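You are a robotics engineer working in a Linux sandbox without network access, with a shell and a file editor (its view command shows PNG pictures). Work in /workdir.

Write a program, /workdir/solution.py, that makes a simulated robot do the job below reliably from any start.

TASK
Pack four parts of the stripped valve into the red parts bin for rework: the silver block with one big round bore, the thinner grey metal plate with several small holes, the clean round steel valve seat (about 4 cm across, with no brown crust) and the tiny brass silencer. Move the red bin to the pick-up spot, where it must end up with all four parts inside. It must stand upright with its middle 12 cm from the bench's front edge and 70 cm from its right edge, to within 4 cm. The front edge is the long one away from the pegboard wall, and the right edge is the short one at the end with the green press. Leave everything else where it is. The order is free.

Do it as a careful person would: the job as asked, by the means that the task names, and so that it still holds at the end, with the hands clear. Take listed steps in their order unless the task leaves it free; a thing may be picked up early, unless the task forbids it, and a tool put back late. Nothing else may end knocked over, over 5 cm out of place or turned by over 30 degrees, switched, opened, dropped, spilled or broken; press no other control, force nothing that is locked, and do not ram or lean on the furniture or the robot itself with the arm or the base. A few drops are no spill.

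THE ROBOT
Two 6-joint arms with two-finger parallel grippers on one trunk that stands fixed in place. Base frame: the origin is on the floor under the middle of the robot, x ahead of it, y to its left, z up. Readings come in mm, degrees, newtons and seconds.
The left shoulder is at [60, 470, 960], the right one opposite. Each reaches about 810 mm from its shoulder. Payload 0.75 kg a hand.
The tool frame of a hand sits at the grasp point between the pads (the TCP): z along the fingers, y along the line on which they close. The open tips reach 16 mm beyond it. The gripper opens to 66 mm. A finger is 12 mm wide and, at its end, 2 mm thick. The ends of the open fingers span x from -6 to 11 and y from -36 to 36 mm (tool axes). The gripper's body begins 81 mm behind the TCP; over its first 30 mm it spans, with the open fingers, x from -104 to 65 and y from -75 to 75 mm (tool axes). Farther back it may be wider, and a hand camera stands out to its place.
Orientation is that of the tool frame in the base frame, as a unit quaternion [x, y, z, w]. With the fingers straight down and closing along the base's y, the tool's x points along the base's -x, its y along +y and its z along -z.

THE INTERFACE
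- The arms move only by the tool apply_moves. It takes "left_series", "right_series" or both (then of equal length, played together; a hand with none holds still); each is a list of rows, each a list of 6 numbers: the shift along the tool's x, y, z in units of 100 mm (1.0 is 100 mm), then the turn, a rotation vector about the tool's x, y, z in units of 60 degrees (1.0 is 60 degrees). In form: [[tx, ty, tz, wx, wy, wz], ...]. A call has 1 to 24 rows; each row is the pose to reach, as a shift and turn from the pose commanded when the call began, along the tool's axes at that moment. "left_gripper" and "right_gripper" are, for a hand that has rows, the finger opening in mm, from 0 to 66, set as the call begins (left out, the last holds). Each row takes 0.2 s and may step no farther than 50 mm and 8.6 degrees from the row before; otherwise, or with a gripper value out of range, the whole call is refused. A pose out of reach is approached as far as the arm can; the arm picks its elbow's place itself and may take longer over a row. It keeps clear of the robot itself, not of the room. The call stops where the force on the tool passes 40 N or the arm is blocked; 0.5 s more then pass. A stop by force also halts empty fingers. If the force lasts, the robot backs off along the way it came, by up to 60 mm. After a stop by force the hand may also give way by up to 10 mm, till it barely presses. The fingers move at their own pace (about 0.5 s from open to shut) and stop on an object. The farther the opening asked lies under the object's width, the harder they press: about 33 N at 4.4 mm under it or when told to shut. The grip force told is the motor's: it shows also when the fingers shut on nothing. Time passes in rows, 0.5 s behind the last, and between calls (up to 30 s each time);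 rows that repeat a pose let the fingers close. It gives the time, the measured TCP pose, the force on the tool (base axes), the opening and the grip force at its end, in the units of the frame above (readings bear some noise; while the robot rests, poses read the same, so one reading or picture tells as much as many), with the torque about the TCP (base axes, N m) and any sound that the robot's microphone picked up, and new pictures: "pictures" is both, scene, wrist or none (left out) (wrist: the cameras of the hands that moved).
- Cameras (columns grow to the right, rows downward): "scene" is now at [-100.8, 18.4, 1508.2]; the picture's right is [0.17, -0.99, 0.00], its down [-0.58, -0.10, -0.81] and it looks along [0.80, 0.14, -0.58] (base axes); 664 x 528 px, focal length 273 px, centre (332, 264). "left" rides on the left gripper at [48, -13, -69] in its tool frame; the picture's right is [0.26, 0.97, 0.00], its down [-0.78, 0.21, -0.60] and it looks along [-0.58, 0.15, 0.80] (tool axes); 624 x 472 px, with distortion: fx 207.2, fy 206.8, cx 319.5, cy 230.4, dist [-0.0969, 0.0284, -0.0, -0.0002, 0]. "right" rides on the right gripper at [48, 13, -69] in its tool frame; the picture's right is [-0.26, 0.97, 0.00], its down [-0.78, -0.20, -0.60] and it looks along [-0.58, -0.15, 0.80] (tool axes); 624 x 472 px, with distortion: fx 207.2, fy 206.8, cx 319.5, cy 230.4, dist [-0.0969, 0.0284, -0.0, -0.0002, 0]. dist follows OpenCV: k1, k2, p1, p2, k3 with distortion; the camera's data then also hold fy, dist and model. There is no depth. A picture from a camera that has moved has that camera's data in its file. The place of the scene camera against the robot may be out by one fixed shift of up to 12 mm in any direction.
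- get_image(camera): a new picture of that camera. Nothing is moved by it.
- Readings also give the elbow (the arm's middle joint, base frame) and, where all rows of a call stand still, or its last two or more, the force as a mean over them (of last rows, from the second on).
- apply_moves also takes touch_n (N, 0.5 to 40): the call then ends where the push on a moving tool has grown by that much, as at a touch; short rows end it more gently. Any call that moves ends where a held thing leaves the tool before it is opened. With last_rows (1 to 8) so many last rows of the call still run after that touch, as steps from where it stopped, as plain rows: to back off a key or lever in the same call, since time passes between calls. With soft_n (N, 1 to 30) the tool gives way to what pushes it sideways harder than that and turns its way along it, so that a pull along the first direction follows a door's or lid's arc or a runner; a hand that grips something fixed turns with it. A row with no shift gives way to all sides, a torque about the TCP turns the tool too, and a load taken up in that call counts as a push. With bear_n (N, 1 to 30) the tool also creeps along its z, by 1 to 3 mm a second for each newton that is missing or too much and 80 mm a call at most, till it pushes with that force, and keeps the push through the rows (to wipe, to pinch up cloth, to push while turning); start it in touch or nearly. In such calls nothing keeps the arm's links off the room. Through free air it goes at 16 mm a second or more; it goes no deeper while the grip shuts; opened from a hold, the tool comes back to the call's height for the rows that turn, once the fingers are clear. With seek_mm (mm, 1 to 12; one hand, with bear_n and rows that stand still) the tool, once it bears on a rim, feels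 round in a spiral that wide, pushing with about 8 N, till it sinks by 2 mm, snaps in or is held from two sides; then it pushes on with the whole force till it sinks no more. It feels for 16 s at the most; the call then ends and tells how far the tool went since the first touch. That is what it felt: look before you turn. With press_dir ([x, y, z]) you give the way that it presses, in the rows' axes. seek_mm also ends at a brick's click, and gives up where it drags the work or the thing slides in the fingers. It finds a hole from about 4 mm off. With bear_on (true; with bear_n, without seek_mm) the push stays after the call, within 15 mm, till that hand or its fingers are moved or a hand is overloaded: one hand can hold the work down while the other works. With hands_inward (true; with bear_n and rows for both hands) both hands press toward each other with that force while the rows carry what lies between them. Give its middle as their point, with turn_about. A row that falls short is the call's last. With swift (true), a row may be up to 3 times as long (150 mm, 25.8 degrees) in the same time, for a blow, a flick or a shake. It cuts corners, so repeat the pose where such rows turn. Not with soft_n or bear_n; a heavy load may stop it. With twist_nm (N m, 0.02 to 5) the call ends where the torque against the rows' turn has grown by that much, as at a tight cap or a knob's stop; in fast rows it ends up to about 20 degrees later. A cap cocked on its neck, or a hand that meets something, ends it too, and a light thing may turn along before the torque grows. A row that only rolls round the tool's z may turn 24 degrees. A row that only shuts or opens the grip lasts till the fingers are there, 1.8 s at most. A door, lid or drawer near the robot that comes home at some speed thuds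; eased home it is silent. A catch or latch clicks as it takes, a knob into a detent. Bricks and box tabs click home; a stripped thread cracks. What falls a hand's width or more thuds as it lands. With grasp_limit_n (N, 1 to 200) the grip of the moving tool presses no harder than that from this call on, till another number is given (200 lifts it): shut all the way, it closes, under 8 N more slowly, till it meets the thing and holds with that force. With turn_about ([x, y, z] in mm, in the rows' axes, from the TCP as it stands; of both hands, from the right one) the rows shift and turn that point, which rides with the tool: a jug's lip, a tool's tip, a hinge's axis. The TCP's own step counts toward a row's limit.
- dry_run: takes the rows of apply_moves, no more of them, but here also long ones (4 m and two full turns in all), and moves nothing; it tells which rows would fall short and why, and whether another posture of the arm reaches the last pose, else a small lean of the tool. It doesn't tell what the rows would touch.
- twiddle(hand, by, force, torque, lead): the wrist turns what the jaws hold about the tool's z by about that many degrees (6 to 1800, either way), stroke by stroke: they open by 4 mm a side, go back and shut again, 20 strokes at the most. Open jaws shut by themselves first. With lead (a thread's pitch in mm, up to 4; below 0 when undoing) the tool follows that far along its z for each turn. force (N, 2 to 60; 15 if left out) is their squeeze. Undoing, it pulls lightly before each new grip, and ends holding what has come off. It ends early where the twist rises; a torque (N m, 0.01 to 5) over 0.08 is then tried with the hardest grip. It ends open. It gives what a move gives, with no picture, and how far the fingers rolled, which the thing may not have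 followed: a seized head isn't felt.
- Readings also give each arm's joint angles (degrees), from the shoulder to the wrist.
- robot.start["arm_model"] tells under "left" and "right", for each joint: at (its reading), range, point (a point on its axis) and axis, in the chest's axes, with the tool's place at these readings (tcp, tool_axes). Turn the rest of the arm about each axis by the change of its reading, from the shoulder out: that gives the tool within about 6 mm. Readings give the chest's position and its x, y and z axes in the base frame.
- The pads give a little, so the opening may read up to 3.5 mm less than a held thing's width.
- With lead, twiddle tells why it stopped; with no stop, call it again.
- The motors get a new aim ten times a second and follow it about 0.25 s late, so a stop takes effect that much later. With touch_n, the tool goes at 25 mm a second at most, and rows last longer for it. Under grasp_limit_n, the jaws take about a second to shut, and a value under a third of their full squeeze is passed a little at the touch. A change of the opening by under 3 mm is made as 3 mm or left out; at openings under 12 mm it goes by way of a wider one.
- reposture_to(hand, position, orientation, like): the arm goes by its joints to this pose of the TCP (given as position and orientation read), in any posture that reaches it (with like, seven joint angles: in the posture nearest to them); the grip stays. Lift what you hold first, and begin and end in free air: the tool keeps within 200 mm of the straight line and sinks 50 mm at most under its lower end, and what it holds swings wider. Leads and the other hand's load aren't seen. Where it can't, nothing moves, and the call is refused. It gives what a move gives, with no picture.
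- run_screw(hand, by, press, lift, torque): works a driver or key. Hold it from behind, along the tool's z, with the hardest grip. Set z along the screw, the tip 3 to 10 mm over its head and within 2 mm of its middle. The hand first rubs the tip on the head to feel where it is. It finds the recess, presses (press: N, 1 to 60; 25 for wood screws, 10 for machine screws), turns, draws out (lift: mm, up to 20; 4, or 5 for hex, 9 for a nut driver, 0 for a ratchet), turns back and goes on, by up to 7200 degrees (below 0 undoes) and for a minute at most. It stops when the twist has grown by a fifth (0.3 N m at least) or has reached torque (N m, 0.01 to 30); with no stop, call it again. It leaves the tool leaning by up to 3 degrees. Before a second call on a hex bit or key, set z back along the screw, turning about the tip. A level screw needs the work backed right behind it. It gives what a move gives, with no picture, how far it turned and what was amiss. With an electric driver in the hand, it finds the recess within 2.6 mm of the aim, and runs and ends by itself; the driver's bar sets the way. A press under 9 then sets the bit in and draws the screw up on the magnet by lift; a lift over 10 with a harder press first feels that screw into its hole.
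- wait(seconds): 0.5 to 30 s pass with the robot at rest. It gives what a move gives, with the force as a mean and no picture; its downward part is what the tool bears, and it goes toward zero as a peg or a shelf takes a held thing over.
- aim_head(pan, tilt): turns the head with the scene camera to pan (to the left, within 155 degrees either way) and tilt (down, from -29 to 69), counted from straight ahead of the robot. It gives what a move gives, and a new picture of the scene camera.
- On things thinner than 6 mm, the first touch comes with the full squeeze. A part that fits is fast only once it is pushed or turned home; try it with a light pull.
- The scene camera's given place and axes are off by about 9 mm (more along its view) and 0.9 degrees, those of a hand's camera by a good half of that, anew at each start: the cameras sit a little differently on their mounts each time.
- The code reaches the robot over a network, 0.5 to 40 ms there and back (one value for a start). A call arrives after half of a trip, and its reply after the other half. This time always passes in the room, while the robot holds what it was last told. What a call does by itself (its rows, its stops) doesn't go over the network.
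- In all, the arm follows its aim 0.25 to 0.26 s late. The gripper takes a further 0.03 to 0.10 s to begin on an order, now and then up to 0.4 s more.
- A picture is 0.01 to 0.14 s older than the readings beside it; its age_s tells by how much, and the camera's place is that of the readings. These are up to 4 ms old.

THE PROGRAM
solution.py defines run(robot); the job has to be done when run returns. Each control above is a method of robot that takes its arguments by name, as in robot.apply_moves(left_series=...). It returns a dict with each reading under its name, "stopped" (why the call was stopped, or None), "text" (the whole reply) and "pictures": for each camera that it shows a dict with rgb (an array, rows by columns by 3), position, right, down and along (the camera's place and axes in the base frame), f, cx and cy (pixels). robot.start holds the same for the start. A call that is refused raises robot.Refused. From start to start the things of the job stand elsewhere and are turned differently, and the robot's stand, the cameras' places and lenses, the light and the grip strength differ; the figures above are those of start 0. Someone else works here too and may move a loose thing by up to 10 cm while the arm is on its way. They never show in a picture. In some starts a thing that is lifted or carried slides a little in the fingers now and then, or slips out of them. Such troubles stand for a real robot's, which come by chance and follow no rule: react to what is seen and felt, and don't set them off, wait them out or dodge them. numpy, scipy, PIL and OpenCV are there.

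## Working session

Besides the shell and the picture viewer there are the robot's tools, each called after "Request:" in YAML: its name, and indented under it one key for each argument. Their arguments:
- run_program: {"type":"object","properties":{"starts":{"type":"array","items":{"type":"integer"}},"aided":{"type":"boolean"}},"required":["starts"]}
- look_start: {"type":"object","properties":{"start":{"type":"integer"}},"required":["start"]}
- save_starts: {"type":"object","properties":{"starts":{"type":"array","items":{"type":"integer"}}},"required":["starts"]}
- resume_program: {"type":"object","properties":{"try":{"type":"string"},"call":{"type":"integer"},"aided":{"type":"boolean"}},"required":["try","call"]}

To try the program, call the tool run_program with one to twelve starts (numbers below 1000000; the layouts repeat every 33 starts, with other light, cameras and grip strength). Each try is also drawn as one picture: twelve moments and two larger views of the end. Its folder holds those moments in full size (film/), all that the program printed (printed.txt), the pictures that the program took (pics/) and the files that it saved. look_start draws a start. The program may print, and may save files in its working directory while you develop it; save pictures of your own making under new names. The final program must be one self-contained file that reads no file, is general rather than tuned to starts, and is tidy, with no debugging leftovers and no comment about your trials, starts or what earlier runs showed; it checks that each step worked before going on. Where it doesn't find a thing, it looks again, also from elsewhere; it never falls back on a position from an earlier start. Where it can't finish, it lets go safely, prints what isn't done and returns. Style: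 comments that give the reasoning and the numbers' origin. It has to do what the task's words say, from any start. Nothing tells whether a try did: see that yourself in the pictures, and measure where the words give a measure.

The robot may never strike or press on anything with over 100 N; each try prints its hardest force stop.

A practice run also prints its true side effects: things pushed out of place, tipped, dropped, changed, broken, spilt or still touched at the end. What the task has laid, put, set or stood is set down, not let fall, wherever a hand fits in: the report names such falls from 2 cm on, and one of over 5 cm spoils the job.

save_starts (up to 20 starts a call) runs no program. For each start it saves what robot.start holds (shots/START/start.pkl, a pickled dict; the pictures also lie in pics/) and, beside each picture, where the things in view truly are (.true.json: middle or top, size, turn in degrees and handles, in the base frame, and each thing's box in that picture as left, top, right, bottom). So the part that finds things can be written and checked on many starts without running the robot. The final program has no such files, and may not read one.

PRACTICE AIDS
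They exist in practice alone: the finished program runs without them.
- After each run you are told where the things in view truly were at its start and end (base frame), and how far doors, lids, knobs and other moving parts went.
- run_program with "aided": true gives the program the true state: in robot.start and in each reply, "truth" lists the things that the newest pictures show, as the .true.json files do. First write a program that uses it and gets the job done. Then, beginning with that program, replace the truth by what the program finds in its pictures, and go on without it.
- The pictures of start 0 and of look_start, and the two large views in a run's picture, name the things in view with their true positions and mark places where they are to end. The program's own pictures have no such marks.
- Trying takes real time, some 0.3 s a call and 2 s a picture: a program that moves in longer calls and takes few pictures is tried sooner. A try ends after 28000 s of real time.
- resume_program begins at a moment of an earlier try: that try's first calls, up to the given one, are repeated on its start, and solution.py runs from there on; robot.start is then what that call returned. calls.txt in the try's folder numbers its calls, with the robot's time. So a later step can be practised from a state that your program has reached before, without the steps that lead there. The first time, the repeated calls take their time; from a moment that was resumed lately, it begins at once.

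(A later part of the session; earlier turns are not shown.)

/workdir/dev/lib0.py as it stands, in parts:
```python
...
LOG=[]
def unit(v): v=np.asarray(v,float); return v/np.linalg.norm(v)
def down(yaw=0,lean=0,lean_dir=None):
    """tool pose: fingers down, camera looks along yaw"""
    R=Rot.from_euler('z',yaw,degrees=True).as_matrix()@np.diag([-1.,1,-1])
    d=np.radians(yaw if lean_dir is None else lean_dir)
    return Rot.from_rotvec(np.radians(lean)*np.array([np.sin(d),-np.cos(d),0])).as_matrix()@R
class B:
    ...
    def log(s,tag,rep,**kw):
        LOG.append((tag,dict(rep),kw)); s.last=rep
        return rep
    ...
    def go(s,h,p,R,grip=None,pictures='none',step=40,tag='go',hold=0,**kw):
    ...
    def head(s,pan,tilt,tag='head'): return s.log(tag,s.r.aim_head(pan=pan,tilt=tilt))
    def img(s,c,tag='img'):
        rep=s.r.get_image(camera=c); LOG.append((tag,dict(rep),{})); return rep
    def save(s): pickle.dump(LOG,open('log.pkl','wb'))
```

```bash
cd /workdir; ls runs/003_start0 runs/003_start0/pics | tr '\n' ' '; cut -c1-400 runs/003_start0/printed.txt | grep -v "^left_\|^right_\|^chest"; cat runs/003_start0/calls.txt | cut -c1-150 | head -8
```

```text
runs/003_start0: calls.txt film film.png log.pkl pics printed.txt solution.py  runs/003_start0/pics: 000_left.json 000_left.png 000_right.json 000_right.png 000_scene.json 000_scene.png 004_scene.json 004_scene.png 005_scene.json 005_scene.png 006_scene.json 006_scene.png 007_scene.json 007_scene.png 008_scene.json 008_scene.png 009_scene.json 009_scene.png 011_left.json 011_left.png 011_scene.json 011_scene.png 013_left.json 013_left.png 015_left.json 015_left.png 018_left.json 018_left.png 020_left.json 020_left.png 021_right.json 021_right.png 023_left.json 023_left.png 024_right.json 024_right.png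 025_left.json 025_left.png 026_scene.json 026_scene.png go left t 1.1 aim [ 250  560 1120] err [ 1.6  3.1 -1.2] rot [-0.1  0.5  0.3] F [9.0, 5.4, 8.4] w 65.9 None
t: 1.1
left joints allow a turn about the tool's z of: [150.0, -200.0]
head pan, tilt: [9.8, 35.8]
dict_keys(['stopped', 'text', 't', 'left_position', 'left_orientation', 'left_force', 'left_ft_torque', 'left_grip_width', 'left_gripper_force', 'left_joint angles', 'left_elbow', 'right_position', 'right_orientation', 'right_force', 'right_ft_torque', 'right_grip_width', 'right_gripper_force', 'right_joint angles', 'right_elbow', "left joints allow a turn about the tool's z of", 'chest position',
go right t 4.3 aim [ 250 -600 1120] err [-1.5  3.  -3.5] rot [1.7 0.5 0.2] F [-8.7, 6.3, -8.8] w 65.9 None
go right t 5.0 aim [ 250 -600 1120] err [ 0.1 -2.8 -0.8] rot [ 0.2 -0.  -0. ] F [-8.0, 4.0, -8.6] w 65.9 None
t: 14.6
head pan, tilt: [-70.0, 45.0]
go right t 17.7 aim [ 330 -120 1100] err [ 1.9 -5.1 -6.6] rot [-1.1 -0.3 -0.6] F [-12.4, -16.3, -12.6] w 65.9 None
go left t 20.8 aim [ 330  150 1080] err [-1.3  3.9 -3.2] rot [ 1.4 -0.2  0.1] F [-8.8, 7.9, -3.7] w 65.9 None
go right t 22.9 aim [ 330 -120 1100] err [-1.4  0.2 -2. ] rot [-0.4  0.2 -0.2] F [-2.8, -5.2, -2.7] w 65.9 None
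go right t 24.7 aim [ 330 -120 1100] err [-1.4  0.6  1.5] rot [-0.   0.1  0.6] F [-6.7, -8.9, -4.5] w 65.9 None
go right t 26.4 aim [ 330 -120 1100] err [1.7 0.1 1.4] rot [ 0.1 -0.1  0.2] F [-12.3, -14.7, -11.5] w 65.9 None
go right t 28.1 aim [ 330 -120 1100] err [ 0.8  0.6 -0.7] rot [-0.1 -0.1 -0.2] F [6.5, 7.1, 9.8] w 65.9 None
dict_keys(['stopped', 'text', 'taken', 'truth', 'pictures']) taken
go right t 32.6 aim [ 330 -120 1100] err [-0.9  1.6 -3.6] rot [-0.1  0.4 -0.3] F [4.8, 6.3, 5.3] w 40.0 None
go right t 34.0 aim [ 330 -120 1100] err [-0.5  0.5 -3.4] rot [-0.3  0.2  0. ] F [-4.9, -6.5, -7.4] w 0.0 None
{'stopped': None, 'text': 'right hand would fall short: row 2 (row 2: the arm is stretched; short by 265.0 mm and 0.0 degrees; no clear posture reaches the last pose from here)', 'right hand would fall short': 'row 2 (row 2: the arm is stretched; short by 265.0 mm and 0.0 degrees; no clear posture reaches the last pose from here)', 'truth': [{'name': 'valve seat', 'centre': [551.0, 241.0, 899.0], 
1 1.1 s apply_moves
2 4.3 s apply_moves
3 5.0 s apply_moves
4 6.1 s aim_head
5 7.7 s aim_head
6 9.8 s aim_head
7 11.3 s aim_head
8 12.8 s aim_head
```

View /workdir/runs/003_start0/film.png

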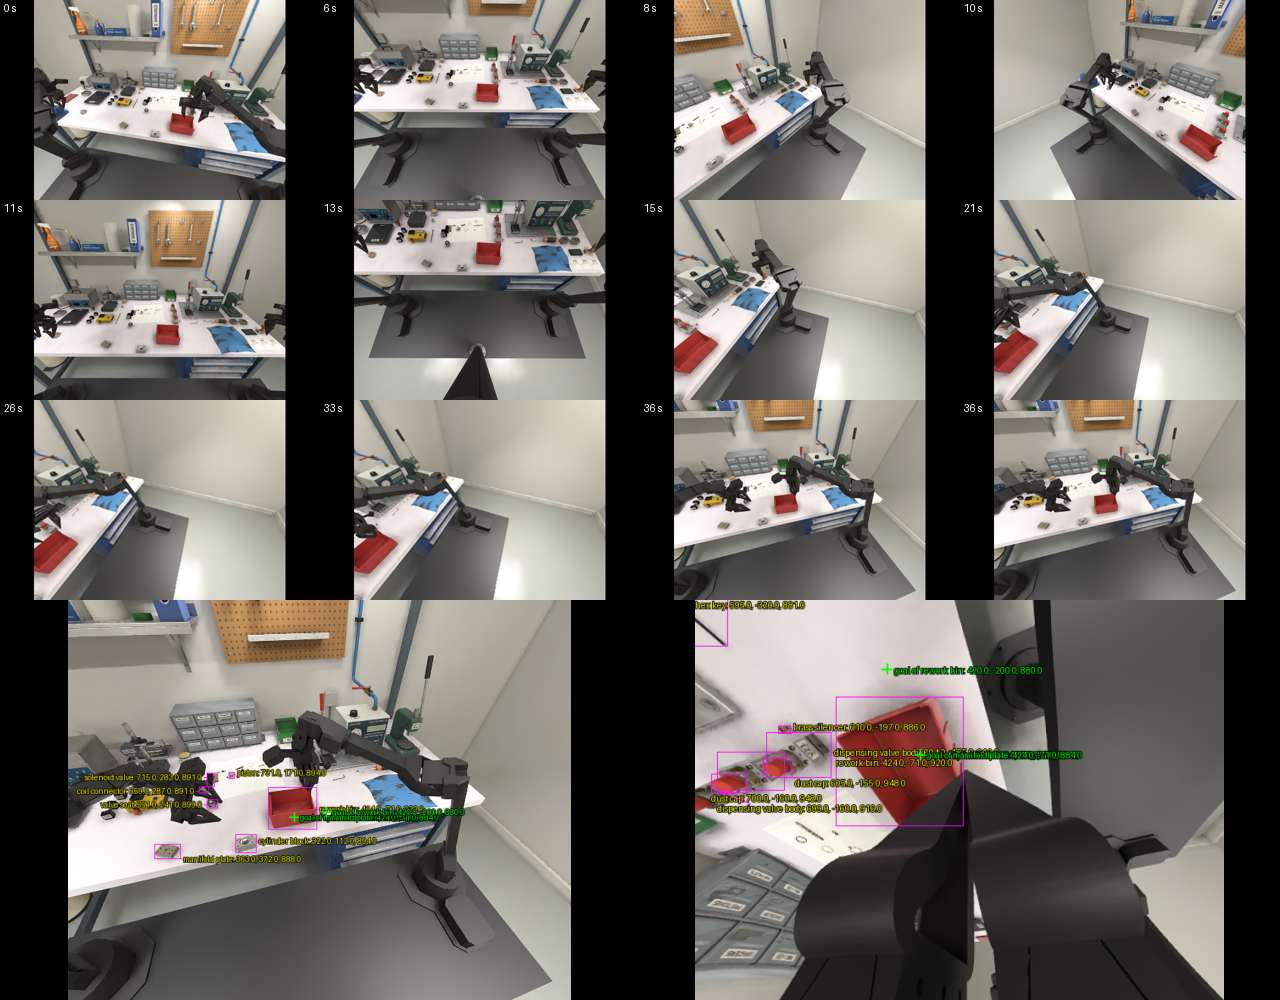

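```bash
cd /workdir; cat > dev/mont.py <<'E'
import sys,cv2,numpy as np
def mont(ims,cols,path,scale=1):
    ims=[cv2.resize(i,None,fx=scale,fy=scale,interpolation=cv2.INTER_CUBIC if scale>1 else cv2.INTER_AREA) if scale!=1 else i for i in ims]
    h=max(i.shape[0] for i in ims);w=max(i.shape[1] for i in ims)
    rows=-(-len(ims)//cols); o=np.zeros((rows*h,cols*w,3),np.uint8)
    for k,i in enumerate(ims):
        if i.ndim==2: i=cv2.cvtColor(i,cv2.COLOR_GRAY2BGR)
        o[k//cols*h:k//cols*h+i.shape[0],k%cols*w:k%cols*w+i.shape[1]]=i
    cv2.imwrite(path,o)
if __name__=='__main__':
    mont([cv2.imread(p) for p in sys.argv[4:]],int(sys.argv[2]),sys.argv[1],float(sys.argv[3]))
E
cd runs/003_start0/pics; python3 ../../../dev/mont.py /workdir/v/a.png 3 1 013_left.png 015_left.png 018_left.png 020_left.png 021_right.png 026_scene.png
```

```text
(no output)
```

View /workdir/v/a.png

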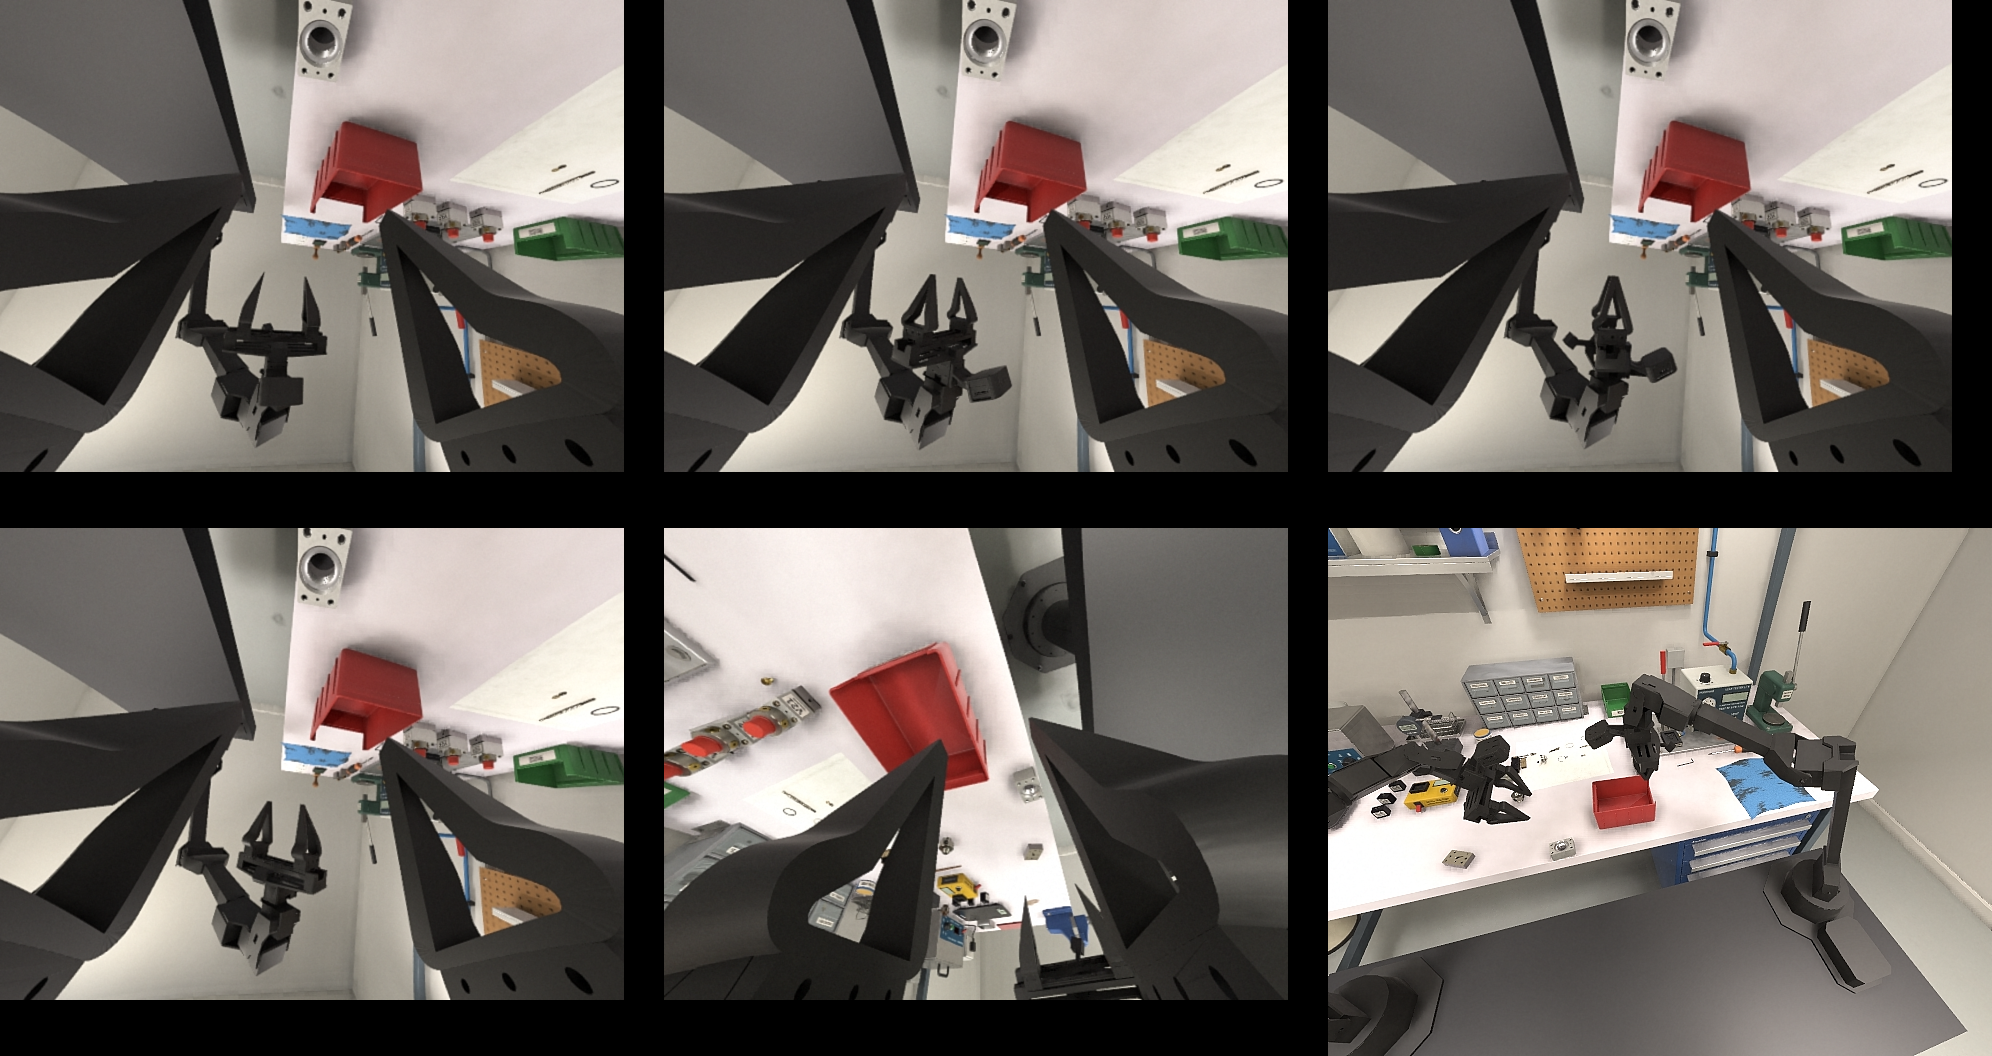

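View /workdir/runs/003_start0/pics/004_scene.png

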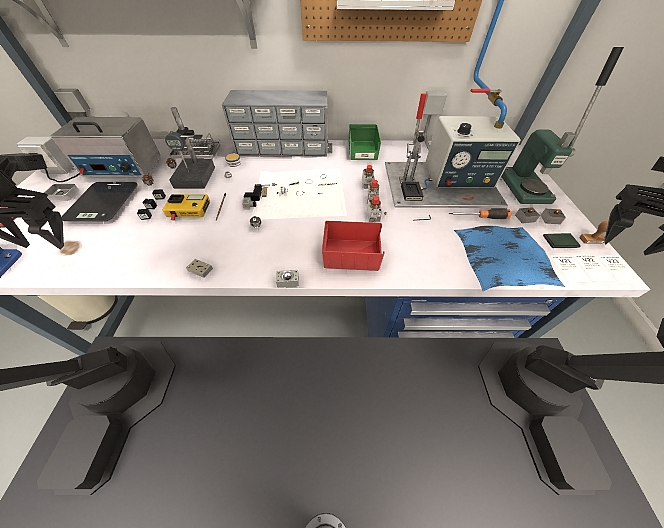

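```bash
cd /workdir; cat > dev/e2.py <<'E'
def frame(z,x):
    z=unit(z); x=unit(x-z*np.dot(x,z)); return np.c_[x,np.cross(z,x),z]
def run(robot):
    b=B(robot)
    try:
        b.go('left',[250,560,1120],down(0))
        b.go('right',[300,-200,1200],down(30,30))
        b.head(-10,5)
        P=[170,-20,1440]
        z=np.array([0,1.,0.0])
        b.go('right',[250,-100,1350],down(70,70))
        for x in [[0,0,-1.],[-1.,0,0]]:
            b.go('right',P,frame(z,np.array(x))); b.go('right',P,frame(z,np.array(x)))
            b.img('scene')
        b.go('right',P,frame(z,np.array(x)),grip=0,hold=4);b.img('scene')
        b.go('right',P,frame(z,np.array(x)),grip=40,hold=4);b.img('scene')
        b.go('right',[250,-100,1350],down(70,70))
        b.go('right',[400,-200,1100],down(30))
        for g in [66,55,45,35,25,15,0]:
            b.go('right',[400,-200,1000],down(-70,0),grip=g,hold=3,pictures='wrist')
        b.go('left',[420,520,1100],down(0))
        for g in [66,55,45,35,25,15,0]:
            b.go('left',[400,520,980],down(70,0),grip=g,hold=3,pictures='wrist')
    finally: b.save()
E
cat dev/lib0.py dev/e2.py > solution.py
```

```text
(no output)
```

Request:
run_program:
  starts: [2]

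```text
start 2: the program ran to its end; ended at 48 s after 31 calls; force stops 0; side effects: none; picture: runs/004_start2/film.png
truly, at the start (base frame, mm): valve seat middle [456.0, 121.0, 899.0], turned -92.0 degrees; rework bin top [393.0, -7.0, 884.0], turned 6.0 degrees; brass silencer middle [454.0, -130.0, 886.0], turned 18.0 degrees; cylinder block middle [304.0, 171.0, 894.0], turned 173.0 degrees; manifold plate middle [391.0, 348.0, 888.0], turned 163.0 degrees; rework bin middle [393.0, -7.0, 920.0], turned 6.0 degrees; workbench top top [580.0, 100.0, 880.0], turned -90.0 degrees; dust cap middle [555.0, -205.0, 948.0], turned -86.0 degrees; dispensing valve body middle [554.0, -205.0, 916.0], turned -86.0 degrees; gland nut middle [603.0, 214.0, 891.0], turned to 0.0 degrees (shut 0.0, open 360.0); coil connector middle [609.0, 237.0, 891.0], turned -88.0 degrees; grease brush middle [600.0, 335.0, 883.0], turned 2.0 degrees; dust cap middle [650.0, -210.0, 948.0], turned -97.0 degrees; solenoid valve middle [665.0, 233.0, 891.0], turned -88.0 degrees
truly, at the end (base frame, mm): brass silencer middle [454.0, -130.0, 886.0], turned 18.0 degrees; rework bin middle [393.0, -7.0, 920.0], turned 6.0 degrees; dust cap middle [555.0, -205.0, 948.0], turned -86.0 degrees; coil tester switch middle [528.0, 475.0, 892.0], turned to -25.0 degrees (shut -25.0, open 25.0); solenoid coil middle [540.0, 575.0, 895.0], turned -80.0 degrees; dispensing valve body middle [554.0, -205.0, 916.0], turned -86.0 degrees; measure button middle [565.0, 405.0, 918.0], slid to -0.0 (shut 0.0, open 3.0); coil tester middle [585.0, 444.0, 902.0], turned -90.0 degrees; solenoid coil middle [595.0, 580.0, 895.0], turned -98.0 degrees; dust cap middle [650.0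, -210.0, 948.0], turned -97.0 degrees; dispensing valve body middle [649.0, -210.0, 916.0], turned -97.0 degrees; solenoid coil middle [650.0, 570.0, 895.0], turned -86.0 degrees; parts scale middle [615.0, 760.0, 889.0], turned -90.0 degrees; dust cap middle [745.0, -200.0, 948.0], turned -87.0 degrees; gauge plunger middle [755.0, 485.0, 998.0], slid to -0.0 (shut 0.0, open 30.0); dispensing valve body middle [744.0, -200.0, 916.0], turned -87.0 degrees
truly, parts that move: gland nut turns from 0 (shut) to 360 (open) degrees: 0 at the start, 0 to 0 on the way, 0 at the end; coil tester switch turns from -25 (shut) to 25 (open) degrees: -25 at the start, -25 to -25 on the way, -25 at the end; parts scale tare button slides from 0 (shut) to 2 (open) mm: -0 at the start, -0 to -0 on the way, -0 at the end; vice jaw slides from 0 (shut) to 80 (open) mm: 0 at the start, 0 to 0 on the way, 0 at the end; clamp pad slides from 0 (shut) to 3 (open) mm: -0 at the start, -0 to -0 on the way, -0 at the end; clamp bar turns from -3 (shut) to 90 (open) degrees: 82 at the start, 82 to 82 on the way, 82 at the end; measure button slides from 0 (shut) to 3 (open) mm: -0 at the start, -0 to -0 on the way, -0 at the end; gauge plunger slides from 0 (shut) to 30 (open) mm: -0 at the start, -0 to -0 on the way, -0 at the end

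go right t 9.7 aim [ 170  -20 1440] err [-0.3 -1.6  2. ] rot [-0.1 -0.6  0. ] F [-5.0, -12.0, -17.0] w 66.1 None
go right t 10.4 aim [ 170  -20 1440] err [-0.9 -1.1  5. ] rot [ 0.8 -0.3  0.2] F [-0.1, -3.3, -1.4] w 66.1 None
go right t 13.4 aim [ 170  -20 1440] err [-0.6  2.2 -1.3] rot [0.  0.  0.2] F [-0.6, 0.1, 1.6] w 66.1 None
go right t 14.2 aim [ 170  -20 1440] err [ 1.   2.1 -2.3] rot [-0.3  0.2  0. ] F [4.1, 5.7, 13.4] w 66.1 None
go right t 15.8 aim [ 170  -20 1440] err [ 1.1  2.1 -2.5] rot [-0.3  0.6 -0.1] F [0.6, 2.1, 1.5] w 0.0 None
go right t 17.4 aim [ 170  -20 1440] err [ 1.   1.9 -2.3] rot [-0.3  0.2 -0.1] F [-0.9, 2.0, -2.5] w 40.0 None
go right t 20.4 aim [ 250 -100 1350] err [1.1 1.7 0.6] rot [0.3 0.5 0.3] F [6.2, 10.0, 15.4] w 40.0 None
go right t 22.9 aim [ 400 -200 1100] err [ 0.6 -2.   4.4] rot [ 1.2 -0.8  0.3] F [-16.5, -12.5, -12.8] w 40.0 None
go right t 26.7 aim [ 400 -200 1000] err [ 3.5 -1.8  2.1] rot [-0.3  0.1 -0.4] F [6.0, 3.9, 5.8] w 66.1 None
go right t 28.1 aim [ 400 -200 1000] err [ 0.9 -0.6 -2.8] rot [-0.3  0.2 -0.4] F [10.1, 5.8, 5.6] w 55.1 None
go right t 29.4 aim [ 400 -200 1000] err [-0.5  1.2 -3.5] rot [-0.3  0.4 -0.2] F [4.7, 2.5, -1.3] w 45.0 None
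go right t 30.8 aim [ 400 -200 1000] err [-1.3  1.3 -3.4] rot [-0.2  0.5  0.4] F [5.8, 4.7, -1.6] w 34.9 None
go right t 32.1 aim [ 400 -200 1000] err [-0.4  1.  -1.3] rot [0. 0. 0.] F [15.5, 12.3, 3.6] w 25.0 None
go right t 33.5 aim [ 400 -200 1000] err [-0.3  0.6 -1.2] rot [-0.1 -0.1  0. ] F [6.8, 6.9, -3.1] w 14.9 None
go right t 34.9 aim [ 400 -200 1000] err [-0.2 -0.8 -0.7] rot [-0.1  0.1  0. ] F [7.8, 8.3, -2.2] w 0.0 None
go left t 36.4 aim [ 420  520 1100] err [-4.8 -1.4 -5.1] rot [-0.1  0.9 -0.1] F [-14.0, -1.3, -7.5] w 66.1 None
go left t 39.4 aim [400 520 980] err [ 7.3  1.3 -1.3] rot [-0.   0.3 -0.4] F [12.4, 1.8, 4.4] w 66.1 None
go left t 40.7 aim [400 520 980] err [ 0.7  0.2 -3.5] rot [-0.   0.4  0. ] F [14.3, 2.4, 1.9] w 55.1 None
go left t 42.1 aim [400 520 980] err [ 0.3  0.4 -0.1] rot [ 0.2 -0.1  0. ] F [10.2, 2.6, -1.0] w 45.0 None
go left t 43.4 aim [400 520 980] err [-0.8 -0.3  0.8] rot [-0.1 -0.1  0. ] F [6.4, 0.3, -2.3] w 34.9 None
go left t 44.8 aim [400 520 980] err [-0.9 -0.2  1. ] rot [-0.1 -0.1  0. ] F [5.7, -0.4, -1.0] w 25.0 None
go left t 46.2 aim [400 520 980] err [-0.8 -0.2  1.1] rot [-0.1 -0.1  0. ] F [3.3, 0.5, -0.4] w 14.9 None
go left t 47.5 aim [400 520 980] err [-0.4 -0.1  1.2] rot [-0.  -0.2  0. ] F [0.3, -0.9, 0.5] w 0.0 None
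```

```bash
cd /workdir/runs/004_start2; ls pics/*.png | tr '\n' ' '; cd /workdir; python3 -c "
import pickle,cv2,numpy as np,sys
sys.path.insert(0,'dev')
from mont import mont
from scipy.spatial.transform import Rotation as Rot
L=pickle.load(open('runs/004_start2/log.pkl','rb'))
ims=[];k=0
for tag,r,kw in L:
    if 'right_position' in r: p=np.array(r['right_position']);R=Rot.from_quat(r['right_orientation']).as_matrix()
    if tag=='img':
        c=r['pictures']['scene']; S=3
        z,u=np.meshgrid(np.arange(-160,40,1/S),np.arange(-120,120,1/S))
        ax=R[:,0] if k>0 else R[:,1]
        ax=R[:,1] if k==0 else R[:,0]
        P=p+z[...,None]*R[:,2]+u[...,None]*ax-c['position']
        d=P@c['along']; X=P@c['right']/d*c['f']+c['cx']; Y=P@c['down']/d*c['f']+c['cy']
        o=cv2.remap(c['rgb'][...,::-1],X.astype('f4'),Y.astype('f4'),cv2.INTER_CUBIC)
        o=(255*(o/255.)**.6).astype('u1')
        for g in range(-160,41,20): cv2.line(o,((g+160)*S,0),((g+160)*S,720),(0,0,255) if g==0 else (0,200,0),1)
        for g in range(-120,121,20): cv2.line(o,(0,(g+120)*S),(600,(g+120)*S),(0,0,255) if g==0 else (0,200,0),1)
        ims.append(o);k+=1
mont(ims[:2],2,'v/a.png')
"
```

```text
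pics/000_left.png pics/000_right.png pics/000_scene.png pics/003_scene.png pics/007_scene.png pics/010_scene.png pics/012_scene.png pics/014_scene.png pics/018_right.png pics/019_right.png pics/021_right.png pics/022_right.png pics/023_right.png pics/024_right.png pics/026_right.png pics/028_left.png pics/030_left.png pics/031_left.png pics/032_left.png pics/033_left.png pics/035_left.png pics/036_left.png 
```

View /workdir/v/a.png

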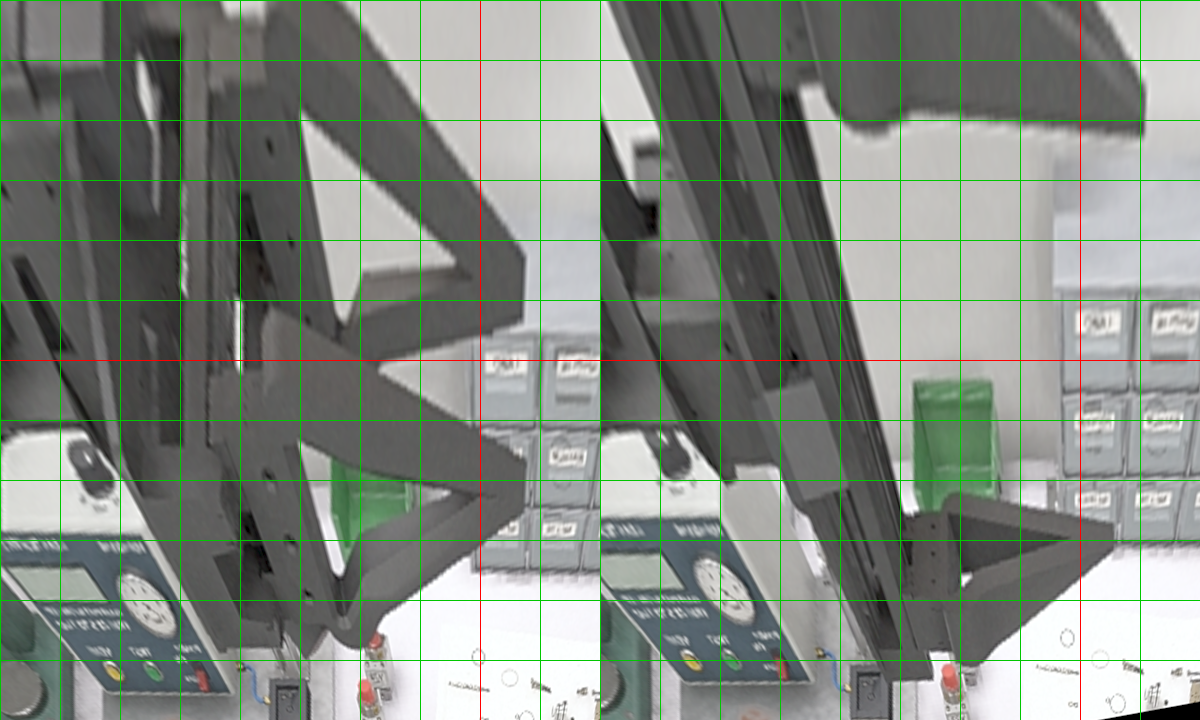

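```bash
cd /workdir/runs/004_start2/pics; cat 007_scene.json; echo; python3 ../../../dev/mont.py /workdir/v/a.png 2 1 007_scene.png 010_scene.png 018_right.png 023_right.png; cat ../../003_start0/pics/00[4-9]_scene.json | tr '}' '\n'
```

```text
{"position": [-92.2, -20.1, 1569.7], "right": [-0.1727, -0.985, 0.0], "down": [-0.0875, 0.0153, -0.9961], "along": [0.9811, -0.172, -0.0888], "f": 334.9, "cx": 332.0, "cy": 264.0, "age_s": 0.033}
{"position": [-114.1, 0.0, 1483.0], "right": [0.0003, -1.0, 0.0], "down": [-0.7664, -0.0002, -0.6424], "along": [0.6424, 0.0002, -0.7664], "f": 272.7, "cx": 332.0, "cy": 264.0, "age_s": 0.052
{"position": [-133.3, -73.5, 1500.4], "right": [-0.706, -0.7082, 0.0], "down": [-0.455, 0.4536, -0.7663], "along": [0.5427, -0.541, -0.6425], "f": 272.7, "cx": 332.0, "cy": 264.0, "age_s": 0.021
{"position": [-133.3, 73.4, 1500.4], "right": [0.7055, -0.7087, 0.0], "down": [-0.4553, -0.4532, -0.7663], "along": [0.5431, 0.5407, -0.6424], "f": 272.7, "cx": 332.0, "cy": 264.0, "age_s": 0.053
{"position": [-95.0, 0.1, 1519.4], "right": [0.001, -1.0, 0.0], "down": [-0.4988, -0.0005, -0.8667], "along": [0.8667, 0.0009, -0.4988], "f": 272.7, "cx": 332.0, "cy": 264.0, "age_s": 0.022
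{"position": [-140.9, 0.0, 1457.8], "right": [0.0009, -1.0, 0.0], "down": [-0.9276, -0.0008, -0.3737], "along": [0.3737, 0.0003, -0.9276], "f": 272.7, "cx": 332.0, "cy": 264.0, "age_s": 0.045
{"position": [-173.2, -92.9, 1491.5], "right": [-0.9397, -0.3419, 0.0], "down": [-0.2417, 0.6642, -0.7074], "along": [0.2419, -0.6648, -0.7068], "f": 272.7, "cx": 332.0, "cy": 264.0, "age_s": 0.027
```

View /workdir/v/a.png

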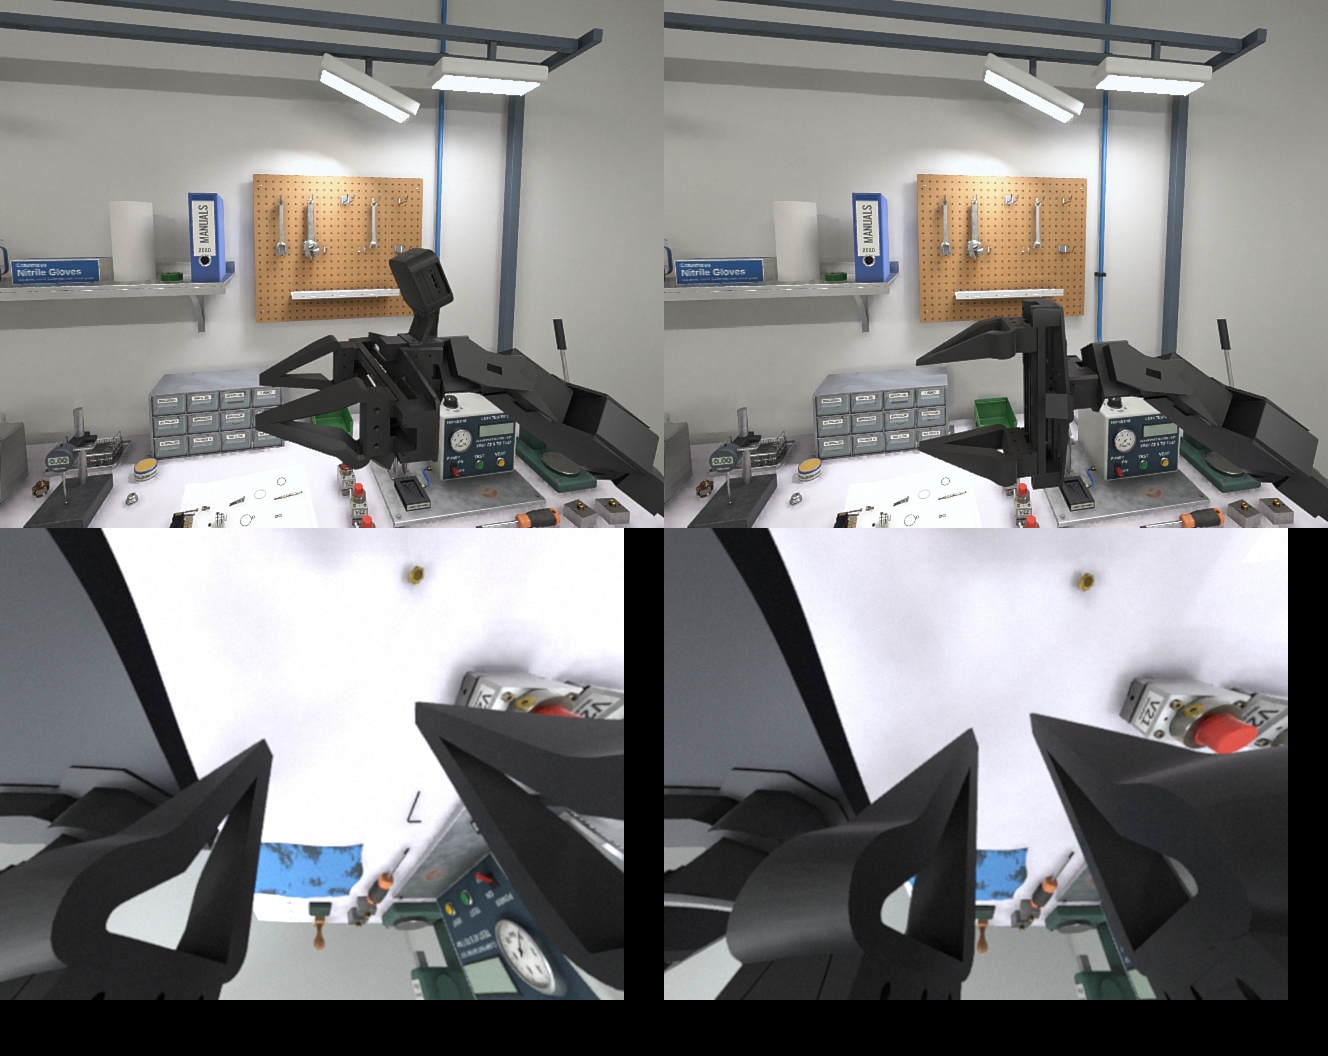

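```bash
cd /workdir; python3 -c "
import pickle,cv2,numpy as np,sys
sys.path.insert(0,'dev')
from mont import mont
from scipy.spatial.transform import Rotation as Rot
L=pickle.load(open('runs/004_start2/log.pkl','rb'))
ims=[];k=0
for tag,r,kw in L:
    if 'right_position' in r: p=np.array(r['right_position']);R=Rot.from_quat(r['right_orientation']).as_matrix()
    if tag=='img':
        c=r['pictures']['scene']; S=3
        z,u=np.meshgrid(np.arange(-160,40,1/S),np.arange(-100,100,1/S))
        ax=R[:,0] if k==0 else R[:,1]
        n=R[:,1] if k==0 else R[:,0]
        n=n*np.sign(n@(c['position']-p))
        P=p+z[...,None]*R[:,2]+u[...,None]*ax-c['position']+(n*36 if k==0 else 0)
        d=P@c['along']; X=P@c['right']/d*c['f']+c['cx']; Y=P@c['down']/d*c['f']+c['cy']
        o=cv2.remap(c['rgb'][...,::-1],X.astype('f4'),Y.astype('f4'),cv2.INTER_CUBIC)
        o=(255*(o/255.)**.6).astype('u1')
        for g in range(-160,41,20): cv2.line(o,((g+160)*S,0),((g+160)*S,720),(0,0,255) if g==0 else (0,200,0),1)
        for g in range(-100,101,20): cv2.line(o,(0,(g+100)*S),(600,(g+100)*S),(0,0,255) if g==0 else (0,200,0),1)
        ims.append(o);k+=1
mont(ims[:3],3,'v/a.png')
"
```

```text
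(no output)
```

View /workdir/v/a.png

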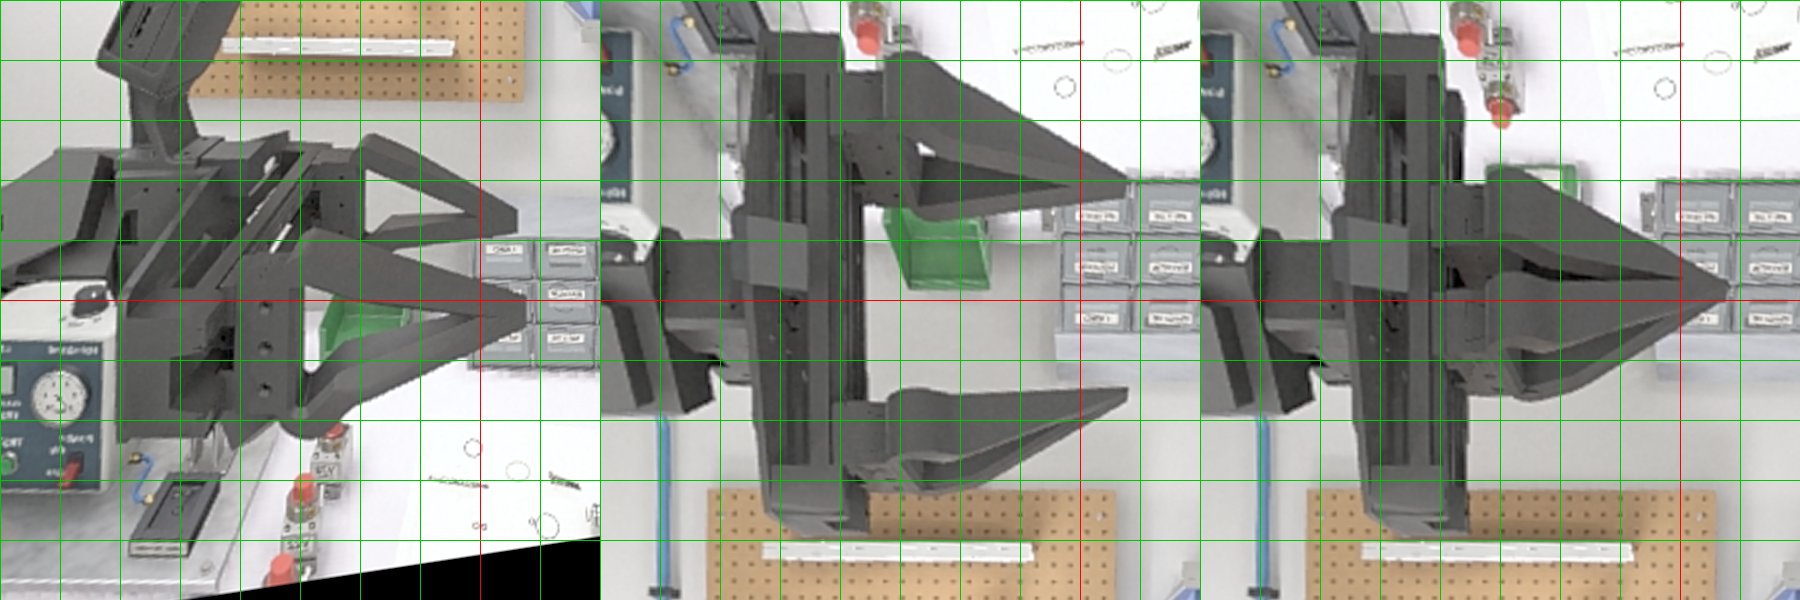

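```bash
cd /workdir
cat > dev/truecam.py <<'E'
import numpy as np, json, pickle, cv2
from scipy.spatial.transform import Rotation as Rot
from scipy.optimize import least_squares
def proj(c,P,pos=None,M=None):
    M=np.array([c['right'],c['down'],c['along']]) if M is None else M
    q=(np.asarray(P,float)-(c['position'] if pos is None else pos))@M.T
    x=q[...,0]/q[...,2];y=q[...,1]/q[...,2]
    if 'dist' in c:
        r2=x*x+y*y;k=1+c['dist'][0]*r2+c['dist'][1]*r2*r2;x=x*k;y=y*k
    return np.stack([x*c['f']+c['cx'],y*c.get('fy',c['f'])+c['cy']],-1)
def corners(t):
    s=np.array(t['size']);g=np.array([[i,j,k] for i in(-.5,.5) for j in(-.5,.5) for k in(-.5,.5)])*s
    return Rot.from_euler('z',t['yaw'],degrees=True).apply(g)+t['centre']
if __name__=='__main__':
  for s in range(6):
    d=pickle.load(open(f'shots/{s}/start.pkl','rb'))
    for cam in ['scene','left','right']:
        c=d['pictures'][cam]
        for t in json.load(open(f'shots/{s}/pics/000_{cam}.true.json'))['things']:
            if 'box' in t and t.get('size') and t.get('tilt',9)<2:
                u=proj(c,corners(t)); print(s,cam,t['name'][:12],t['box'],np.round(np.r_[u.min(0),u.max(0)]-t['box'],1))
E
python3 dev/truecam.py | head -50
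```

```text
0 scene valve seat [291, 286, 302, 297] [ 2.4 -1.1  3.3  4.4]
0 scene cylinder blo [308, 344, 332, 364] [3.5 3.8 4.5 5.2]
0 scene manifold pla [225, 321, 249, 341] [0.2 2.3 2.  4.5]
0 scene rework bin [358, 299, 424, 359] [3.8 1.1 9.5 6.1]
0 scene dispensing v [407, 284, 421, 305] [ 5.5 -6.4 10.8  2.3]
0 scene solenoid coi [194, 268, 206, 278] [-0.1  1.7  0.8  1.9]
0 left cylinder blo [-285, 10, -164, 86] [-375.5 -145.1   61.3  -10.1]
0 left manifold pla [91, 143, 143, 186] [13.3 -8.1 12.4 -6.5]
0 left solenoid coi [254, 276, 270, 293] [ 3.6 -2.9  4.  -2.6]
0 right cylinder blo [438, 93, 496, 142] [3.3 8.2 1.6 2.5]
0 right manifold pla [640, -4, 846, 92] [-11.5  59.9 -44.8  20.9]
0 right rework bin [301, 166, 421, 271] [-5.3 -2.9 -1.8 -5.5]
0 right dust cap [338, 298, 349, 310] [-12.4  -5.7  -9.9  -3.5]
0 right dispensing v [329, 271, 354, 305] [-9.7 -5.7 -9.6  4.7]
1 scene valve seat [258, 182, 273, 198] [-1.6 -9.   5.2  0.7]
1 scene cylinder blo [310, 205, 340, 233] [ 1.9 -3.1  2.8 -1.5]
1 scene manifold pla [269, 202, 298, 220] [ 1.7 -4.   2.1 -2.3]
1 scene rework bin [348, 173, 430, 260] [ 1.2 -3.3  5.7  0.7]
1 scene dust cap [448, 152, 459, 163] [ 3.6 -2.6  6.1 -2. ]
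1 scene dispensing v [437, 156, 461, 187] [ 3.6 -9.7  8.4 -2. ]
1 scene dust cap [445, 129, 455, 139] [ 4.7 -3.5  5.7 -1.7]
1 scene dispensing v [436, 133, 456, 162] [  4.3 -10.3   7.3  -0.8]
1 scene hex key [499, 179, 524, 187] [ 1.7 -0.5  5.5 -1.1]
1 left valve seat [331, 219, 350, 239] [ 6.5  8.7 12.  19. ]
1 left cylinder blo [242, 153, 285, 195] [12.1 11.8 14.5 10.3]
1 left manifold pla [301, 181, 340, 211] [12.  12.3 12.5 13.9]
1 left rework bin [20, 78, 224, 187] [60.1 18.5 24.3 47.7]
1 left dust cap [80, 279, 102, 292] [19.2 -6.7 18.  -4.4]
1 left dispensing v [84, 275, 121, 287] [ 10.2 -29.1  21.5   4.6]
1 right valve seat [554, 169, 594, 194] [-10.5 -19.9  10.3  -6.1]
1 right cylinder blo [456, 117, 520, 172] [-6.1 -6.5 -9.5 -8.2]
1 right manifold pla [519, 133, 587, 166] [ -6.5 -13.2  -7.5 -11.3]
1 right rework bin [329, 72, 467, 239] [-6.2 -1.  -1.6 -3.9]
1 right dust cap [300, 267, 314, 282] [4.1 0.6 5.7 1.9]
1 right dispensing v [293, 239, 321, 275] [ 3.6  0.5  5.2 13.3]
1 right dust cap [309, 297, 321, 308] [6.8 0.4 6.6 2.3]
1 right dispensing v [306, 270, 324, 303] [ 4.9  0.9  7.7 10.1]
2 scene valve seat [298, 190, 313, 207] [-3.5 -1.6 -0.2  5. ]
2 scene cylinder blo [257, 235, 290, 260] [-2.1  2.4 -1.3  3.6]
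2 scene manifold pla [191, 205, 223, 227] [-2.9  1.3 -1.5  2.5]
2 scene rework bin [320, 181, 403, 246] [-2.1  2.2 -1.3  4.7]
2 scene dispensing v [428, 161, 451, 191] [-2.1 -6.1  2.   3. ]
2 scene grease brush [228, 142, 241, 180] [-3.1  2.1 -0.8  2.2]
2 scene dust cap [436, 132, 443, 143] [-1.3  2.1  2.6  3. ]
2 left valve seat [266, 196, 288, 217] [-14.2  -6.   -8.4   6.1]
2 left brass silenc [136, 165, 145, 172] [-18.6   2.3 -14.4   3. ]
2 left cylinder blo [305, 103, 355, 148] [-15.7  -4.3 -14.4  -3. ]
2 left manifold pla [388, 186, 429, 218] [-10.3  -4.   -9.7   0.2]
2 left rework bin [101, 98, 261, 215] [-31.6   2.2 -12.8   1. ]
2 left grease brush [348, 252, 371, 294] [-7.1 -2.2 -6.6  0.5]
```

```bash
cd /workdir; cat > dev/e3.py <<'E'
SH={'left':np.array([60,470,960.]),'right':np.array([60,-470,960.])}
def run(robot):
    import builtins
    b=B(robot); T={}
    def upd():
        for _,r,_ in LOG:
            for t in r.get('truth',[]):
                if 'centre' in t: T[t['name']]=t
    def over(h,xy,z):
        d=np.array(xy[:2])-SH[h][:2]; yaw=np.degrees(np.arctan2(d[1],d[0]))
        for lean in range(0,60,5):
            R=down(yaw,lean); p=np.r_[xy[:2],z]
            if np.linalg.norm(p-200*R[:,2]-SH[h])<585: break
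        return p,R
    out=[]
    pr=builtins.print
    globals()['print']=lambda *a,**k: None
    try:
        b.go('left',[200,680,1150],down(50))
        b.go('right',[250,-100,1150],down(50))
        for pan,tilt in [(-45,45),(-25,30),(-55,62)]: b.head(pan,tilt)
        b.go('right',[200,-680,1150],down(-50))
        for pan,tilt in [(30,40),(0,65),(-20,45),(10,45)]: b.head(pan,tilt)
        b.go('right',[400,-280,1100],down(20),pictures='wrist',hold=2)
        upd()
        s=T.get('brass silencer')
        if s:
            for z in [1060,1000]:
                b.go('right',*over('right',s['centre'],z),pictures='wrist',hold=2,tag='sil')
            pr('sil',s['centre'])
        b.go('right',*over('right',np.array(T['rework bin']['centre'])-[30,30,0],1070),pictures='wrist',hold=2,tag='bin')
        b.go('right',[200,-680,1150],down(-50))
        for n in ['manifold plate','cylinder block','valve seat']:
            for z in [1040,990]:
                b.go('left',*over('left',T[n]['centre'],z),pictures='wrist',hold=2,tag=n)
        b.go('left',[200,680,1150],down(50))
        b.head(120,-20)
    finally: b.save()
E
cat dev/lib0.py dev/e3.py > solution.py
```

```text
(no output)
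```

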